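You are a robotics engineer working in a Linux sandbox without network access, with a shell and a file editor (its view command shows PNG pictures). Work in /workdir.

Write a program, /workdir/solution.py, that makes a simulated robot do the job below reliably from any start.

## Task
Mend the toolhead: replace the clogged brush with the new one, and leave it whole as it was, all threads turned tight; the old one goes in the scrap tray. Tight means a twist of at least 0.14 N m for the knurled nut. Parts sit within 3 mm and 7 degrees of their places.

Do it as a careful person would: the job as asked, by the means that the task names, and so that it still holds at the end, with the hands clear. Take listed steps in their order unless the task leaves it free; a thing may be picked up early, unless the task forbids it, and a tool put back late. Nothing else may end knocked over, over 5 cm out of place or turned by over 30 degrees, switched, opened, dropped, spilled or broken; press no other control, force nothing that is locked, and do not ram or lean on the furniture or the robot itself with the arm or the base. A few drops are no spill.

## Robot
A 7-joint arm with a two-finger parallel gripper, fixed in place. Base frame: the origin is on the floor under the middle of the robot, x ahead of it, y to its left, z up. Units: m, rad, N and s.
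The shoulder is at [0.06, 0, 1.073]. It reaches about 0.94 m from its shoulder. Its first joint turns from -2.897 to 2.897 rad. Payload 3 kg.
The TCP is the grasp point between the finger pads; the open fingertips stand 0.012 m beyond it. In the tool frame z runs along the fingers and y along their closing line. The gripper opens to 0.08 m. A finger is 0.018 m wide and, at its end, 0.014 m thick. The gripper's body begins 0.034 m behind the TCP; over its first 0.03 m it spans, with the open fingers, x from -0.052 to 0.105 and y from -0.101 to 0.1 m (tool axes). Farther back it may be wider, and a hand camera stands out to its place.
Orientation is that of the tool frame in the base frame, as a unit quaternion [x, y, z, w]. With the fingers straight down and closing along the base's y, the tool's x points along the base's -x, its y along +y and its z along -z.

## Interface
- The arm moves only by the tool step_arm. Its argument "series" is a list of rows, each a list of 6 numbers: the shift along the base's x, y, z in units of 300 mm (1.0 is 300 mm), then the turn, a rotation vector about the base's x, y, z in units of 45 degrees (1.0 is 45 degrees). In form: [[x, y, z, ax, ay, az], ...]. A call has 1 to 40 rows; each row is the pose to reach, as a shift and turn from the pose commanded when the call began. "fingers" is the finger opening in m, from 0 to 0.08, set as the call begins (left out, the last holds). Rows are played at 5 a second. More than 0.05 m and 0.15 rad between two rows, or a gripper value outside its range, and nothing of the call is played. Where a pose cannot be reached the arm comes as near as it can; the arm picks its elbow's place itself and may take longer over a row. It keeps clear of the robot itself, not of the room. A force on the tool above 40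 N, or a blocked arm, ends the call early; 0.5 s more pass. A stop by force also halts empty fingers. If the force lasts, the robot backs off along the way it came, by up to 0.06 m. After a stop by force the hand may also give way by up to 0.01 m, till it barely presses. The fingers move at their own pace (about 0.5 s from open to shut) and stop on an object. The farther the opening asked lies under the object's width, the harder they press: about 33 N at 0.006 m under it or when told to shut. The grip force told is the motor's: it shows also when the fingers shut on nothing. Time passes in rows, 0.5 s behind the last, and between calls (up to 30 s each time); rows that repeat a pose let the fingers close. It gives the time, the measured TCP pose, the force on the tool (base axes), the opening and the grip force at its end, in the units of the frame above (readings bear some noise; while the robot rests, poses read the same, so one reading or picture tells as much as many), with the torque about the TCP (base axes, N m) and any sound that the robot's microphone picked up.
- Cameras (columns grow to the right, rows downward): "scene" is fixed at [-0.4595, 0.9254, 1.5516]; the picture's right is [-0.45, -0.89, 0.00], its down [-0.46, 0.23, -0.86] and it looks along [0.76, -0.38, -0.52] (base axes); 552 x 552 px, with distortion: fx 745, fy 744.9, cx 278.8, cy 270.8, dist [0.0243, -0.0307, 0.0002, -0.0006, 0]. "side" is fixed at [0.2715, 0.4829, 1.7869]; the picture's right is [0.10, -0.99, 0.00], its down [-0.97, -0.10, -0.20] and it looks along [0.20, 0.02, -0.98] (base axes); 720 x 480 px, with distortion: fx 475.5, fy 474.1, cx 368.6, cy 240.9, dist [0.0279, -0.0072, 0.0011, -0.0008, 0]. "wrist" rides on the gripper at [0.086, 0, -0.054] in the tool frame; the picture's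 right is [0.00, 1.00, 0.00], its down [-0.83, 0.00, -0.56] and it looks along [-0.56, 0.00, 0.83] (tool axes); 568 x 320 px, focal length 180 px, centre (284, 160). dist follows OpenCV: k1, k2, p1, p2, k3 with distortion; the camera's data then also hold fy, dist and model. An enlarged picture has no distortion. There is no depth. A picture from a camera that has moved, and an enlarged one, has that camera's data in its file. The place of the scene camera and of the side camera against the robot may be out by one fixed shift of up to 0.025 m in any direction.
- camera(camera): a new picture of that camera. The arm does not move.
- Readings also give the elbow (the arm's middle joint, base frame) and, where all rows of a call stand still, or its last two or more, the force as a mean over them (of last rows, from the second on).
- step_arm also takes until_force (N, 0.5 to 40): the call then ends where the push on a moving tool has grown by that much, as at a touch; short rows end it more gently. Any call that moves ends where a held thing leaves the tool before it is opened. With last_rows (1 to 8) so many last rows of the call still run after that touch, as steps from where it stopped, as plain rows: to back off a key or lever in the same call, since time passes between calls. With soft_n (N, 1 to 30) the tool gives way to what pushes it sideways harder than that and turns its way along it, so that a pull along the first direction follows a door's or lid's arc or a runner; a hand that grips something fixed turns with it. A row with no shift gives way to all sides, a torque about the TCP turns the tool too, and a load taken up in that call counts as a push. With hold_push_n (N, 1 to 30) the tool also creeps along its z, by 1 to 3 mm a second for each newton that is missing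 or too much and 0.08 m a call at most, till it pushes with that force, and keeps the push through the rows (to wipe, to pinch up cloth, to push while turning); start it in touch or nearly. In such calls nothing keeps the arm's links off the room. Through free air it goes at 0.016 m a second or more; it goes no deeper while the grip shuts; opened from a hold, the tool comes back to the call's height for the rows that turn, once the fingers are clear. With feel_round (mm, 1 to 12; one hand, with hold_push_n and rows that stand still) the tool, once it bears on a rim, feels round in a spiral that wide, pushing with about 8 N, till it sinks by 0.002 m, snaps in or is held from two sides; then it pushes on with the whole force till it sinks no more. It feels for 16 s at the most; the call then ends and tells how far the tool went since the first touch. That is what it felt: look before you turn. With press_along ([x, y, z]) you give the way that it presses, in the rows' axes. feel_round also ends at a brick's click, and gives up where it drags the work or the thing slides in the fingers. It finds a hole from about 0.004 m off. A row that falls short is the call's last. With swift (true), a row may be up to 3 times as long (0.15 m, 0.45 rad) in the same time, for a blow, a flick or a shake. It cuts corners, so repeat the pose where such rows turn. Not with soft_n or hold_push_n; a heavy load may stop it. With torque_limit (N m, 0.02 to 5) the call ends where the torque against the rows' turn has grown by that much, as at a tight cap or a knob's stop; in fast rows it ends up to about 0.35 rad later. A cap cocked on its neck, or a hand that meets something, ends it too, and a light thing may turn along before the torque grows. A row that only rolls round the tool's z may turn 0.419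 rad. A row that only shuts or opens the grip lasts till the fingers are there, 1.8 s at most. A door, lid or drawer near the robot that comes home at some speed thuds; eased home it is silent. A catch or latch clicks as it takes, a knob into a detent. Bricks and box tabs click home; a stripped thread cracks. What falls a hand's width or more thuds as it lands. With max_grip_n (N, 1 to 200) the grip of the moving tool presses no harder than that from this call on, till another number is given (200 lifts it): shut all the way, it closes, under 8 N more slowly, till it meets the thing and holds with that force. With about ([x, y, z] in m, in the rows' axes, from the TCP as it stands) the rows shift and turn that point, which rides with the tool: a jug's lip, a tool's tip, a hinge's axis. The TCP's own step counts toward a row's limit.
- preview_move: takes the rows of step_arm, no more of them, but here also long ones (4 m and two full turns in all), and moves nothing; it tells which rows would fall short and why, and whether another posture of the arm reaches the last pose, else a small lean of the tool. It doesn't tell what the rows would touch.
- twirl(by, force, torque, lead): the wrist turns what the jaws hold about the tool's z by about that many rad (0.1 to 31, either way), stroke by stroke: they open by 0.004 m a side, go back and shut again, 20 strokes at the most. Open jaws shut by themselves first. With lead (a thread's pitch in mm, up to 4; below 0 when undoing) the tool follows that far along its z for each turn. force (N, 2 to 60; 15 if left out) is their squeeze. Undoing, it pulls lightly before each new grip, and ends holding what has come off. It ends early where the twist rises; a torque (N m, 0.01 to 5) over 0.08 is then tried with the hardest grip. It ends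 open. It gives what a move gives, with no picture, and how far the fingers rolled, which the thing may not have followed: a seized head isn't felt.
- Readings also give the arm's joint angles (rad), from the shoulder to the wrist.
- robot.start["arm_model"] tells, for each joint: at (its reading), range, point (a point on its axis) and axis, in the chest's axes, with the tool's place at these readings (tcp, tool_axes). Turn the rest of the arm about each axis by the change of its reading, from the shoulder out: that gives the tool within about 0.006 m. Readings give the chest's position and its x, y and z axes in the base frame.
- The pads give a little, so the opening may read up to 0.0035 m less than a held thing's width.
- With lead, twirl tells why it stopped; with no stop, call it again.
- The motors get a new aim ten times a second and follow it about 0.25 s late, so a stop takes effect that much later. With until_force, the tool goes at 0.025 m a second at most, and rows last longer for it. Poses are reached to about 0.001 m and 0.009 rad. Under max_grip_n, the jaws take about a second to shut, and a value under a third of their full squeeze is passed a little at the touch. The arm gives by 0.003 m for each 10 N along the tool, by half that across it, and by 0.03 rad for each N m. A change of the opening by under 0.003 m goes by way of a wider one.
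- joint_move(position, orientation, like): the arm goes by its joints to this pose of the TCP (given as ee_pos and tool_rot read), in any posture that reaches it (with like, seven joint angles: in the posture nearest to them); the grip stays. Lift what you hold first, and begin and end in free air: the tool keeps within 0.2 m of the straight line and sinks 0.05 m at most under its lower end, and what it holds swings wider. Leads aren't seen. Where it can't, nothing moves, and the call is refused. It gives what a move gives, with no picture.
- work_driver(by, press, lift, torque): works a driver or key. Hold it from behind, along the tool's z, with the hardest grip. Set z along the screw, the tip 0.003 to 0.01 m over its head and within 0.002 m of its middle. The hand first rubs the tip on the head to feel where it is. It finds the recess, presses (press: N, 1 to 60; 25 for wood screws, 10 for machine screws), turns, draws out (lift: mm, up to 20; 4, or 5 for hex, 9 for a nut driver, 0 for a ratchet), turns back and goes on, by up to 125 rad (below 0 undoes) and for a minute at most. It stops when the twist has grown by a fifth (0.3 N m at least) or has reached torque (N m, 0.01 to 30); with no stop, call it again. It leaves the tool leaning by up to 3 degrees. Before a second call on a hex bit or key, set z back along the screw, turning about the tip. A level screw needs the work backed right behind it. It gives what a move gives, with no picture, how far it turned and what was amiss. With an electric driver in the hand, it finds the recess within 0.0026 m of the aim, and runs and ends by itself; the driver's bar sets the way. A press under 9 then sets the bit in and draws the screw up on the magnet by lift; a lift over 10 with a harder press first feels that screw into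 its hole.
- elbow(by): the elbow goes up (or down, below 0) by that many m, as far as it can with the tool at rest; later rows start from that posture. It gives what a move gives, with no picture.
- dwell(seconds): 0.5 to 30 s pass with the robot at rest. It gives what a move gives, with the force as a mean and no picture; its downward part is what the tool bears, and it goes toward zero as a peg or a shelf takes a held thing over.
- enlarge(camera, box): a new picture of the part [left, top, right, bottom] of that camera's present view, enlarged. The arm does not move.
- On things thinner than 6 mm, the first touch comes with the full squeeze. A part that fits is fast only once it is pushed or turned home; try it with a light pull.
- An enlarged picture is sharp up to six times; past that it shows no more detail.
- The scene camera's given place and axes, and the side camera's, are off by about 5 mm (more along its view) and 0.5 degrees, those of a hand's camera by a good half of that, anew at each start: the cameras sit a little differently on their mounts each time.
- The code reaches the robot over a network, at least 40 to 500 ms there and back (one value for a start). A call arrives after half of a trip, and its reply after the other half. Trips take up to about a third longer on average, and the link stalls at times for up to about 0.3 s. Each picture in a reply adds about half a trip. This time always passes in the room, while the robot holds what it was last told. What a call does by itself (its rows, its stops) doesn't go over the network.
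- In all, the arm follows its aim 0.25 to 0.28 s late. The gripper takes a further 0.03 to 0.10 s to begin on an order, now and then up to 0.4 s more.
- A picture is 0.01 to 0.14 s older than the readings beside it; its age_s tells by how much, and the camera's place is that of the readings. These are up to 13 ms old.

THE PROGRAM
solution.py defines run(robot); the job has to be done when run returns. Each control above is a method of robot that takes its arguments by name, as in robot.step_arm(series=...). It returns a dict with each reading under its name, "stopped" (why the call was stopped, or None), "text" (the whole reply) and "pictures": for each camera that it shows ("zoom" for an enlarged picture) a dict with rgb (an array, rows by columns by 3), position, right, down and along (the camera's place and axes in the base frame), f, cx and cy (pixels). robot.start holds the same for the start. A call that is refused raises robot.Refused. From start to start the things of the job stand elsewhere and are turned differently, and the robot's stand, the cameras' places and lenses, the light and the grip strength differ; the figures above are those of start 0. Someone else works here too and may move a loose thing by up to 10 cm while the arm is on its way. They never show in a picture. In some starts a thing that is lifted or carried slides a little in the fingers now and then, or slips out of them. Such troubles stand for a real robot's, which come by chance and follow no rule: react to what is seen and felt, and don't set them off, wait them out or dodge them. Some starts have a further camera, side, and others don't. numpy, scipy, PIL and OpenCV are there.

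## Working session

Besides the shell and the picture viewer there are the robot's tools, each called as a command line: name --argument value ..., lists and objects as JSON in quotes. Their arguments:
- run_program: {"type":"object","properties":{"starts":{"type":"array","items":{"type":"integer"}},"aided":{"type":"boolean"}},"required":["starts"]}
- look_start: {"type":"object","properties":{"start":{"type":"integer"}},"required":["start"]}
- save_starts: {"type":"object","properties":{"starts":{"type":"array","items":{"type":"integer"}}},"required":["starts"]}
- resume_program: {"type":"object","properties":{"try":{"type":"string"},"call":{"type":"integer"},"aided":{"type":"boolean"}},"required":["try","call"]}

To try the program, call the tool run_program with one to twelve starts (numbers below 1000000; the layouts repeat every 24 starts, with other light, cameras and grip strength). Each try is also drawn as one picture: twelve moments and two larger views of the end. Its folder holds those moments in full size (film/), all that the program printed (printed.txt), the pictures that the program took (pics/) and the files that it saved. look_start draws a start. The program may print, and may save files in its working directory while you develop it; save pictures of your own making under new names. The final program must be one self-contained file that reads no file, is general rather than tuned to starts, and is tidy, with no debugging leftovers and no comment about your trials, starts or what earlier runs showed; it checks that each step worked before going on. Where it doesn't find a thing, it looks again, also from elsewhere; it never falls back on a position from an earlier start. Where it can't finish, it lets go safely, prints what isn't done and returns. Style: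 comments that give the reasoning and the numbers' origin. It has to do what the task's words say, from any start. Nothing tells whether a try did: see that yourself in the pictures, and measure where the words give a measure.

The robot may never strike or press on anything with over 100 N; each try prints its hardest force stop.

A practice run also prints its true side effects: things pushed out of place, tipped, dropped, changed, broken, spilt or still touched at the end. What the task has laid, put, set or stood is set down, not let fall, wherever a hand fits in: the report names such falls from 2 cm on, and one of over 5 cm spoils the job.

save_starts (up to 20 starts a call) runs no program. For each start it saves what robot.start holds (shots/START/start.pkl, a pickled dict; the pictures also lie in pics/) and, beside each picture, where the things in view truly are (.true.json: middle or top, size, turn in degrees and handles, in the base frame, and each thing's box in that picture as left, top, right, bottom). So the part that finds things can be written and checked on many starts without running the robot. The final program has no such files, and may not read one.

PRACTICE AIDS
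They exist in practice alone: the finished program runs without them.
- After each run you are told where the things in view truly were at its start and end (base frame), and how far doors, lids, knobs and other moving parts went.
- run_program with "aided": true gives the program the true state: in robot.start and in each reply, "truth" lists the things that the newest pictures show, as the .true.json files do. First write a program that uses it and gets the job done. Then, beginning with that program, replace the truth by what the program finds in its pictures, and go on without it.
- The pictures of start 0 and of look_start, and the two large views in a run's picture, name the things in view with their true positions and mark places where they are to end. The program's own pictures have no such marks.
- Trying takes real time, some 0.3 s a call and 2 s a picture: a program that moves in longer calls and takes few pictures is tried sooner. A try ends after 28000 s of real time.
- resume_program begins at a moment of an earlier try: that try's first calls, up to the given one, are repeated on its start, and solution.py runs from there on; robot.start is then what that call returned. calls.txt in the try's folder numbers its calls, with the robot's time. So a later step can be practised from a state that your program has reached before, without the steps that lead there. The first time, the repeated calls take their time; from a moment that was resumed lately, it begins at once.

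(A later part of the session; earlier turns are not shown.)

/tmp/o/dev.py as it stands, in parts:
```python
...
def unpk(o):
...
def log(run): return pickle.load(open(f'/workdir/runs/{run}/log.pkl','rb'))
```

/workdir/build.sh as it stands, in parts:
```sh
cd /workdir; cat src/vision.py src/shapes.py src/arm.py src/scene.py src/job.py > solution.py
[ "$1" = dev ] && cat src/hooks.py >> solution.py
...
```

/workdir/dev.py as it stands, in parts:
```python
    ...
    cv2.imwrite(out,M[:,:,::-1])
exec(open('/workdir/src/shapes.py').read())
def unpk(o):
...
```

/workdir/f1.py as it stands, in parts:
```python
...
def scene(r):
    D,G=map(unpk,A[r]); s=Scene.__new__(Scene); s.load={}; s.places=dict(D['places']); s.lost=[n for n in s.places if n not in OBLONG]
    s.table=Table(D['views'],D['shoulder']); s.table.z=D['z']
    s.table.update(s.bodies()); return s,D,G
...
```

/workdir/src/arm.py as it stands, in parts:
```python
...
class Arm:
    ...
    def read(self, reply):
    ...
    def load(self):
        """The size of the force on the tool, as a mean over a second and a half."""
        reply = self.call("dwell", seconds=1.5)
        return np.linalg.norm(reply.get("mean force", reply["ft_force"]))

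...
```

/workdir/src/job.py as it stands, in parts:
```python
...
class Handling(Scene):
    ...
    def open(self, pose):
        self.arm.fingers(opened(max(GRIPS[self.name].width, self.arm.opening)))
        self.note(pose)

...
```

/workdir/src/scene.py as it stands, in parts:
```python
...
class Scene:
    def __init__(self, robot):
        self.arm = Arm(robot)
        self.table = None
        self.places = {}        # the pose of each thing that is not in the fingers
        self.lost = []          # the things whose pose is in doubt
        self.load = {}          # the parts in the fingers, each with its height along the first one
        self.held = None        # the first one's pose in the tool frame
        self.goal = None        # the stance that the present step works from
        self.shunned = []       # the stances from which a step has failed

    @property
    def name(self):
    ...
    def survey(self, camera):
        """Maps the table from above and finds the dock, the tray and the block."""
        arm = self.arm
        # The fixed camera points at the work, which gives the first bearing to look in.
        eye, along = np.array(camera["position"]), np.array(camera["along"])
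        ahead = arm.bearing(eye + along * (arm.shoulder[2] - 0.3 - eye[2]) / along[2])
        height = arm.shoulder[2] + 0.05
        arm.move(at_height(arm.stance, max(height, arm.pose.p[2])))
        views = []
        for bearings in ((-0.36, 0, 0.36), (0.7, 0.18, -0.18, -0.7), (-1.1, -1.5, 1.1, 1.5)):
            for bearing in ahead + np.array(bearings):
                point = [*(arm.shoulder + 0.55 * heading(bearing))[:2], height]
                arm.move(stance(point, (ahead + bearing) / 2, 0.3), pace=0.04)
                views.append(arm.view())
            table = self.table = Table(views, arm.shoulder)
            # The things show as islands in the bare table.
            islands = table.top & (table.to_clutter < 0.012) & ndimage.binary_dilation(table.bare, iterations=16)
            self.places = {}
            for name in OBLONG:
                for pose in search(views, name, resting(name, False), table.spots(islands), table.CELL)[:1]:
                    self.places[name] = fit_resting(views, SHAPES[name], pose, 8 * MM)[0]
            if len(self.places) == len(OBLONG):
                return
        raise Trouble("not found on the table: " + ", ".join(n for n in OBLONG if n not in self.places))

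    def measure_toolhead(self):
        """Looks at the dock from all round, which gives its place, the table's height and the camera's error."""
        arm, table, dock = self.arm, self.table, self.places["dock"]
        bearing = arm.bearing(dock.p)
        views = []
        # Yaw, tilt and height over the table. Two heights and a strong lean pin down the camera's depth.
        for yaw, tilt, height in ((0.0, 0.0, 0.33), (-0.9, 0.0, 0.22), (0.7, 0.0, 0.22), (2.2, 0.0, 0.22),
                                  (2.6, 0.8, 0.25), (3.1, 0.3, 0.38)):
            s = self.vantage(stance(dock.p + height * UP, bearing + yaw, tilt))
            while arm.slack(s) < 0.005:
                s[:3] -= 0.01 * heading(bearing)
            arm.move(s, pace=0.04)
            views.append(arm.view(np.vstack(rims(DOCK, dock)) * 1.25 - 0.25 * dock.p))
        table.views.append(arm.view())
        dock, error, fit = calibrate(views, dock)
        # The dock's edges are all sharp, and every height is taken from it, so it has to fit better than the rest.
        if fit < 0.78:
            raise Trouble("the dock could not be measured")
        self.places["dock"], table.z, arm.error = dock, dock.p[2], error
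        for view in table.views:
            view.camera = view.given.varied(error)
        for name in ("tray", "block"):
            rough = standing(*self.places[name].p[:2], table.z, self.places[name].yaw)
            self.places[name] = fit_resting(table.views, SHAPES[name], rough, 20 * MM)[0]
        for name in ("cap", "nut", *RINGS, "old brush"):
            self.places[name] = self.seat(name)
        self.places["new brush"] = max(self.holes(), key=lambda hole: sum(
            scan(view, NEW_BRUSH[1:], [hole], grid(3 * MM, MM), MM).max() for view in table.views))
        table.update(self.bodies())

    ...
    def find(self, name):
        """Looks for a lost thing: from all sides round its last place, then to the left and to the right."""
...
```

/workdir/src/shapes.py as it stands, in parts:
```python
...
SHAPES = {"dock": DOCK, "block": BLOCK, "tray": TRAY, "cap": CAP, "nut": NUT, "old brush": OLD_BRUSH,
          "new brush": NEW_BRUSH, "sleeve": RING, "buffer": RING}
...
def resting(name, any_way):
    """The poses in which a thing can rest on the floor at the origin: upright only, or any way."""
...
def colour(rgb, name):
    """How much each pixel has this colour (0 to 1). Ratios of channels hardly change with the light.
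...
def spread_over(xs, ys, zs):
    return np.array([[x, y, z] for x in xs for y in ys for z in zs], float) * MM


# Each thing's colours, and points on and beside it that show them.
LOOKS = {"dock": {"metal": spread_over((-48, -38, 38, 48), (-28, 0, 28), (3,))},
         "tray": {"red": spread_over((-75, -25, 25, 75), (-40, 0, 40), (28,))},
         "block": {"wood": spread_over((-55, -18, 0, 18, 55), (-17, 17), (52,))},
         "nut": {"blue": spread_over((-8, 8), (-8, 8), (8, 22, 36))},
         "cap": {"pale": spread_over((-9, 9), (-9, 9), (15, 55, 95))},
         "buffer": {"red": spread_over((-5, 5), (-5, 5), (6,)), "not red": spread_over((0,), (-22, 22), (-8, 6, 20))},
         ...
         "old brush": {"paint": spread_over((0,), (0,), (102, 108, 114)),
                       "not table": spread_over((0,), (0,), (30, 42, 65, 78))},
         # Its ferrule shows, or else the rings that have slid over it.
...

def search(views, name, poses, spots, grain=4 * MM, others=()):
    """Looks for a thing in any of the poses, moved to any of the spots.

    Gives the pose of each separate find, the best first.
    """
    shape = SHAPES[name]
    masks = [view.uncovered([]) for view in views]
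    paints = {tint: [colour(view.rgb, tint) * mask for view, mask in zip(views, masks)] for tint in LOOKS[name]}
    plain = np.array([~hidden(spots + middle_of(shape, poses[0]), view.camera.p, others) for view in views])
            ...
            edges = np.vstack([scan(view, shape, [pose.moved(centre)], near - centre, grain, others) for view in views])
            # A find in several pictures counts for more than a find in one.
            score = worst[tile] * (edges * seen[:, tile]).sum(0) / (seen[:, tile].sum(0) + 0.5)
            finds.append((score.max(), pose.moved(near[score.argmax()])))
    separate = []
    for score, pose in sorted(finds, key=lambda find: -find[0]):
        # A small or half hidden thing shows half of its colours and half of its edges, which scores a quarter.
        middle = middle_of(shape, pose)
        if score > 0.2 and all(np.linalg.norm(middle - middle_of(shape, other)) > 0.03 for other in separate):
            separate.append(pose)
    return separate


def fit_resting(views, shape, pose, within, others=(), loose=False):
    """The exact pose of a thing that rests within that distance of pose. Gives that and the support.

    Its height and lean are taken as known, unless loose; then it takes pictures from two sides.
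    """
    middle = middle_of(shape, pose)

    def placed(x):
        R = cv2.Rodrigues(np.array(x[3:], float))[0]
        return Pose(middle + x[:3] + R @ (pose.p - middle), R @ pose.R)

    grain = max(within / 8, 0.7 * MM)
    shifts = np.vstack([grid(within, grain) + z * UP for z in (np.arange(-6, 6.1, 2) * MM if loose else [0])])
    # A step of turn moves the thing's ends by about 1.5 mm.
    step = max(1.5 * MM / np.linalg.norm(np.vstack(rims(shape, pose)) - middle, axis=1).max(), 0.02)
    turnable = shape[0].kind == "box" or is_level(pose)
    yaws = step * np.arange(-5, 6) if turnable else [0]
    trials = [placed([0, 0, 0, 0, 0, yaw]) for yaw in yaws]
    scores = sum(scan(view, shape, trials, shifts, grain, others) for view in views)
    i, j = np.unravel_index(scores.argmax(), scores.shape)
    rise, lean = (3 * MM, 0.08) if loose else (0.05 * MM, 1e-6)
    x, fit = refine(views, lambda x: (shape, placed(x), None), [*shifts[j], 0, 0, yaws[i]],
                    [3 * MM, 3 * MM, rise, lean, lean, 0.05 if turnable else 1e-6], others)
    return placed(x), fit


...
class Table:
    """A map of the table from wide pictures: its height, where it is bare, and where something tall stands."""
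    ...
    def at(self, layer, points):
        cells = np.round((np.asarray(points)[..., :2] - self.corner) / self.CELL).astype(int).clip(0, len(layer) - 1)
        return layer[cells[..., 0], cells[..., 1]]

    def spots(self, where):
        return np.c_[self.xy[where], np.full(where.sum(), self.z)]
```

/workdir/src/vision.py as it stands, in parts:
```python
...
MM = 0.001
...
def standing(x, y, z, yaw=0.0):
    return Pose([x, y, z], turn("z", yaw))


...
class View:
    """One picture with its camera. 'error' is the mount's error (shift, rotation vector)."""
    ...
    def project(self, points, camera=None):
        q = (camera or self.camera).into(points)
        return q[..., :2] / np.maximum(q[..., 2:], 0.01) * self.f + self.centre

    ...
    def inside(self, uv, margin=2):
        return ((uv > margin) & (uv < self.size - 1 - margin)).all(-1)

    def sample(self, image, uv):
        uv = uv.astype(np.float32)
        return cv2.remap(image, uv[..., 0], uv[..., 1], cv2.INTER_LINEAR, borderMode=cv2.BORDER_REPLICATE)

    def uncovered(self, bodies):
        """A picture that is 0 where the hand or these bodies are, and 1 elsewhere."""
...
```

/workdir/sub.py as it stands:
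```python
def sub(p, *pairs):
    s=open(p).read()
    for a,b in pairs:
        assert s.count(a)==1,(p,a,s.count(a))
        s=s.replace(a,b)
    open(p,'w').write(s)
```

```bash
cd /workdir; cat > /tmp/s2.py <<'E'
import sys,time; sys.path.insert(0,'/workdir')
exec(open('/workdir/dev.py').read())
class Trouble(Exception): pass
D=pickle.load(open('/tmp/survey.pkl','rb'))
# colour of the dock's plate in each start
rows=[]
for n,d in sorted(D.items()):
    views=[View(p,.08,np.zeros(6)) for p in d['pics']]
    P=standing(*d['dock'],d['yaw']); pts=P.out(LOOKS['dock']['metal'])
    out=[]
    for v in views:
        uv=v.project(pts); ok=v.inside(uv)&(v.sample(v.uncovered([]),uv[None])[0]>.5)
        if ok.sum()<6: continue
        rgb=v.sample(v.rgb,uv[None])[0][ok]; r,g,b=(rgb+4).T
        out.append((np.median((g-r)/(g+r)),np.median((g-b)/(g+b)),colour(rgb,'metal').mean(),colour(rgb,'pale').mean(),np.median(g)))
    rows.append((n,*np.mean(out,0)))
rows=np.array(rows); print(rows[rows[:,3].argsort()][:12].round(3)); print(np.percentile(rows[:,1:],[0,5,50,95,100],axis=0).round(3))
E
python /tmp/s2.py
```

```text
[[ 96.     -0.068   0.023   0.563   0.942 117.167]
 [168.      0.053  -0.03    0.791   0.94  184.281]
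 [144.      0.001  -0.033   0.865   0.917 123.559]
 [119.      0.032  -0.025   0.924   0.991 168.493]
 [ 16.      0.004  -0.027   0.929   0.988 139.356]
 [171.      0.028  -0.013   0.933   0.903 212.774]
 [136.      0.03   -0.024   0.935   0.953 155.155]
 [ 76.      0.016  -0.037   0.955   1.    189.142]
 [ 72.      0.019  -0.011   0.958   0.917 137.872]
 [120.      0.015  -0.03    0.962   0.917 152.608]
 [139.      0.031  -0.025   0.969   0.956 155.903]
 [ 44.      0.026  -0.029   0.972   0.891 151.003]]
[[ -0.068  -0.043   0.563   0.891 117.167]
 [ -0.011  -0.036   0.932   0.917 134.208]
 [  0.005  -0.013   1.      0.994 171.694]
 [  0.027   0.005   1.      1.    251.622]
 [  0.053   0.023   1.      1.    258.977]]
```

```bash
cd /workdir; cat > /tmp/s3.py <<'E'
import sys,time; sys.path.insert(0,'/workdir')
exec(open('/workdir/dev.py').read())
class Trouble(Exception): pass
D=pickle.load(open('/tmp/survey.pkl','rb')); part=int(sys.argv[1]); out={}
for n,d in sorted(D.items())[part::2]:
    views=[View(p,.08,np.zeros(6)) for p in d['pics']]
    table=Table(views,d['shoulder'])
    islands = table.top & (table.to_clutter < 0.012) & ndimage.binary_dilation(table.bare, iterations=16)
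    out[n]=(table.z,table.spots(islands),table.at(table.to_tall,table.spots(islands)),table.bare,table.corner)
pickle.dump(out,open(f'/tmp/isl{part}.pkl','wb'))
E
export OMP_NUM_THREADS=1; time (python /tmp/s3.py 0 & python /tmp/s3.py 1; wait)
cat > /tmp/s4.py <<'E'
import sys,time,inspect; sys.path.insert(0,'/workdir')
exec(open('/workdir/dev.py').read())
src=open('/workdir/src/shapes.py').read(); a=src.index('def search('); b=src.index('def fit_resting(')
exec(src[a:b].replace('separate.append(pose)','separate.append(pose); pose.score=score').replace('score > 0.2','score > 0.05'))
D=pickle.load(open('/tmp/survey.pkl','rb')); I={**pickle.load(open('/tmp/isl0.pkl','rb')),**pickle.load(open('/tmp/isl1.pkl','rb'))}
plate=LOOKS['dock'].get('metal',LOOKS['dock'].get('pale'))
ring=np.vstack([spread_over((-70,70),(-25,0,25),(0,)),spread_over((-40,0,40),(-51,51),(0,))])
V={'now':{'metal':plate},'pale':{'pale':plate},'pale+table':{'pale':plate,'table':ring},
   'pale+table+nut':{'pale':plate,'table':ring,'not table':spread_over((0,),(0,),(60,90,120,150))}}
part=int(sys.argv[1]); names=sys.argv[2].split(',')
for n,d in sorted(D.items())[part::2]:
    views=[View(p,.08,np.zeros(6)) for p in d['pics']]; z,spots,tall=I[n][:3]; line='%3d z%.3f'%(n,z)
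    for k in names:
        LOOKS['dock']=V[k]; r=search(views,'dock',resting('dock',False),spots,5*MM)
        t=[p.score for p in r if np.hypot(*(p.p-d['dock'])[:2])<.035]; f=[p for p in r if np.hypot(*(p.p-d['dock'])[:2])>=.06]
        line+=' | %s %.2f %.2f'%(k,max(t,default=0),f[0].score if f else 0)
    print(line,flush=True)
E
time (python /tmp/s4.py 0 now,pale,pale+table > /tmp/o0.txt & python /tmp/s4.py 1 now,pale,pale+table > /tmp/o1.txt; wait); cat /tmp/o0.txt /tmp/o1.txt | awk '{print $5-$6, $0}' | sort -g | head -14;  cat /tmp/o0.txt /tmp/o1.txt | awk '{print $13-$14, $0}' | sort -g | head -8
```

```text
Still running in the background as job /tmp/bash_jobs.1000/5567d97fbd87 (pid 12517).
real	0m54.649s
user	1m43.972s
sys	0m3.170s
```

```bash
cat /tmp/o0.txt /tmp/o1.txt
```

```text
 12 z0.743 | now 0.49 0.32 | pale 0.54 0.36 | pale+table 0.40 0.14
 14 z0.743 | now 0.51 0.30 | pale 0.51 0.30 | pale+table 0.43 0.18
 16 z0.733 | now 0.46 0.36 | pale 0.46 0.36 | pale+table 0.40 0.20
 18 z0.743 | now 0.53 0.21 | pale 0.53 0.26 | pale+table 0.47 0.18
 20 z0.733 | now 0.49 0.27 | pale 0.48 0.29 | pale+table 0.42 0.23
 22 z0.763 | now 0.43 0.34 | pale 0.42 0.34 | pale+table 0.42 0.21
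 36 z0.743 | now 0.50 0.32 | pale 0.50 0.32 | pale+table 0.38 0.19
 38 z0.743 | now 0.47 0.19 | pale 0.49 0.25 | pale+table 0.44 0.19
 40 z0.743 | now 0.47 0.34 | pale 0.46 0.34 | pale+table 0.42 0.21
 47 z0.743 | now 0.44 0.37 | pale 0.44 0.37 | pale+table 0.41 0.18
 72 z0.743 | now 0.49 0.30 | pale 0.47 0.33 | pale+table 0.41 0.19
 76 z0.733 | now 0.49 0.27 | pale 0.49 0.25 | pale+table 0.43 0.15
 78 z0.743 | now 0.48 0.36 | pale 0.46 0.36 | pale+table 0.45 0.21
 80 z0.753 | now 0.57 0.34 | pale 0.54 0.35 | pale+table 0.53 0.22
 82 z0.743 | now 0.59 0.30 | pale 0.56 0.31 | pale+table 0.56 0.18
 85 z0.743 | now 0.53 0.29 | pale 0.53 0.29 | pale+table 0.47 0.14
 97 z0.743 | now 0.44 0.34 | pale 0.44 0.34 | pale+table 0.38 0.19
 99 z0.753 | now 0.57 0.27 | pale 0.56 0.28 | pale+table 0.54 0.15
101 z0.753 | now 0.50 0.31 | pale 0.50 0.31 | pale+table 0.44 0.12
103 z0.733 | now 0.46 0.28 | pale 0.46 0.27 | pale+table 0.40 0.18
105 z0.763 | now 0.49 0.31 | pale 0.49 0.30 | pale+table 0.48 0.22
107 z0.743 | now 0.47 0.34 | pale 0.47 0.34 | pale+table 0.43 0.11
109 z0.743 | now 0.46 0.22 | pale 0.46 0.26 | pale+table 0.36 0.12
111 z0.753 | now 0.56 0.27 | pale 0.57 0.29 | pale+table 0.52 0.17
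113 z0.743 | now 0.45 0.33 | pale 0.45 0.34 | pale+table 0.37 0.20
115 z0.753 | now 0.58 0.39 | pale 0.56 0.37 | pale+table 0.53 0.26
117 z0.743 | now 0.45 0.33 | pale 0.44 0.32 | pale+table 0.41 0.17
119 z0.743 | now 0.45 0.36 | pale 0.46 0.36 | pale+table 0.42 0.21
121 z0.743 | now 0.50 0.28 | pale 0.50 0.28 | pale+table 0.42 0.15
123 z0.743 | now 0.55 0.24 | pale 0.53 0.27 | pale+table 0.50 0.20
125 z0.743 | now 0.49 0.32 | pale 0.49 0.33 | pale+table 0.46 0.20
 13 z0.753 | now 0.46 0.22 | pale 0.46 0.24 | pale+table 0.42 0.11
 15 z0.743 | now 0.52 0.28 | pale 0.47 0.27 | pale+table 0.47 0.14
 17 z0.743 | now 0.49 0.31 | pale 0.49 0.31 | pale+table 0.39 0.20
 19 z0.753 | now 0.52 0.32 | pale 0.51 0.32 | pale+table 0.50 0.17
 21 z0.753 | now 0.50 0.33 | pale 0.50 0.30 | pale+table 0.44 0.16
 23 z0.753 | now 0.47 0.34 | pale 0.47 0.35 | pale+table 0.39 0.19
 37 z0.743 | now 0.52 0.26 | pale 0.52 0.28 | pale+table 0.46 0.18
 39 z0.743 | now 0.47 0.27 | pale 0.47 0.31 | pale+table 0.43 0.16
 44 z0.733 | now 0.51 0.31 | pale 0.46 0.31 | pale+table 0.46 0.15
 61 z0.743 | now 0.47 0.35 | pale 0.48 0.34 | pale+table 0.41 0.20
 75 z0.743 | now 0.54 0.32 | pale 0.51 0.32 | pale+table 0.48 0.20
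 77 z0.743 | now 0.45 0.36 | pale 0.46 0.35 | pale+table 0.43 0.21
 79 z0.743 | now 0.51 0.35 | pale 0.50 0.35 | pale+table 0.45 0.17
 81 z0.753 | now 0.54 0.30 | pale 0.54 0.30 | pale+table 0.51 0.14
 83 z0.733 | now 0.52 0.31 | pale 0.52 0.32 | pale+table 0.45 0.20
 96 z0.733 | now 0.27 0.16 | pale 0.59 0.33 | pale+table 0.48 0.18
 98 z0.743 | now 0.52 0.35 | pale 0.49 0.35 | pale+table 0.44 0.19
100 z0.753 | now 0.49 0.30 | pale 0.50 0.33 | pale+table 0.41 0.18
102 z0.733 | now 0.49 0.42 | pale 0.50 0.41 | pale+table 0.46 0.23
104 z0.753 | now 0.60 0.37 | pale 0.58 0.38 | pale+table 0.55 0.24
106 z0.743 | now 0.53 0.33 | pale 0.51 0.32 | pale+table 0.48 0.22
108 z0.743 | now 0.43 0.30 | pale 0.42 0.33 | pale+table 0.35 0.18
110 z0.753 | now 0.45 0.29 | pale 0.46 0.31 | pale+table 0.40 0.16
112 z0.743 | now 0.50 0.32 | pale 0.50 0.33 | pale+table 0.44 0.17
114 z0.743 | now 0.50 0.19 | pale 0.51 0.28 | pale+table 0.45 0.17
116 z0.743 | now 0.58 0.36 | pale 0.55 0.35 | pale+table 0.50 0.21
118 z0.743 | now 0.48 0.33 | pale 0.48 0.33 | pale+table 0.41 0.20
120 z0.743 | now 0.53 0.34 | pale 0.50 0.34 | pale+table 0.47 0.18
122 z0.743 | now 0.51 0.30 | pale 0.47 0.30 | pale+table 0.45 0.18
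124 z0.743 | now 0.47 0.25 | pale 0.47 0.26 | pale+table 0.36 0.14
```

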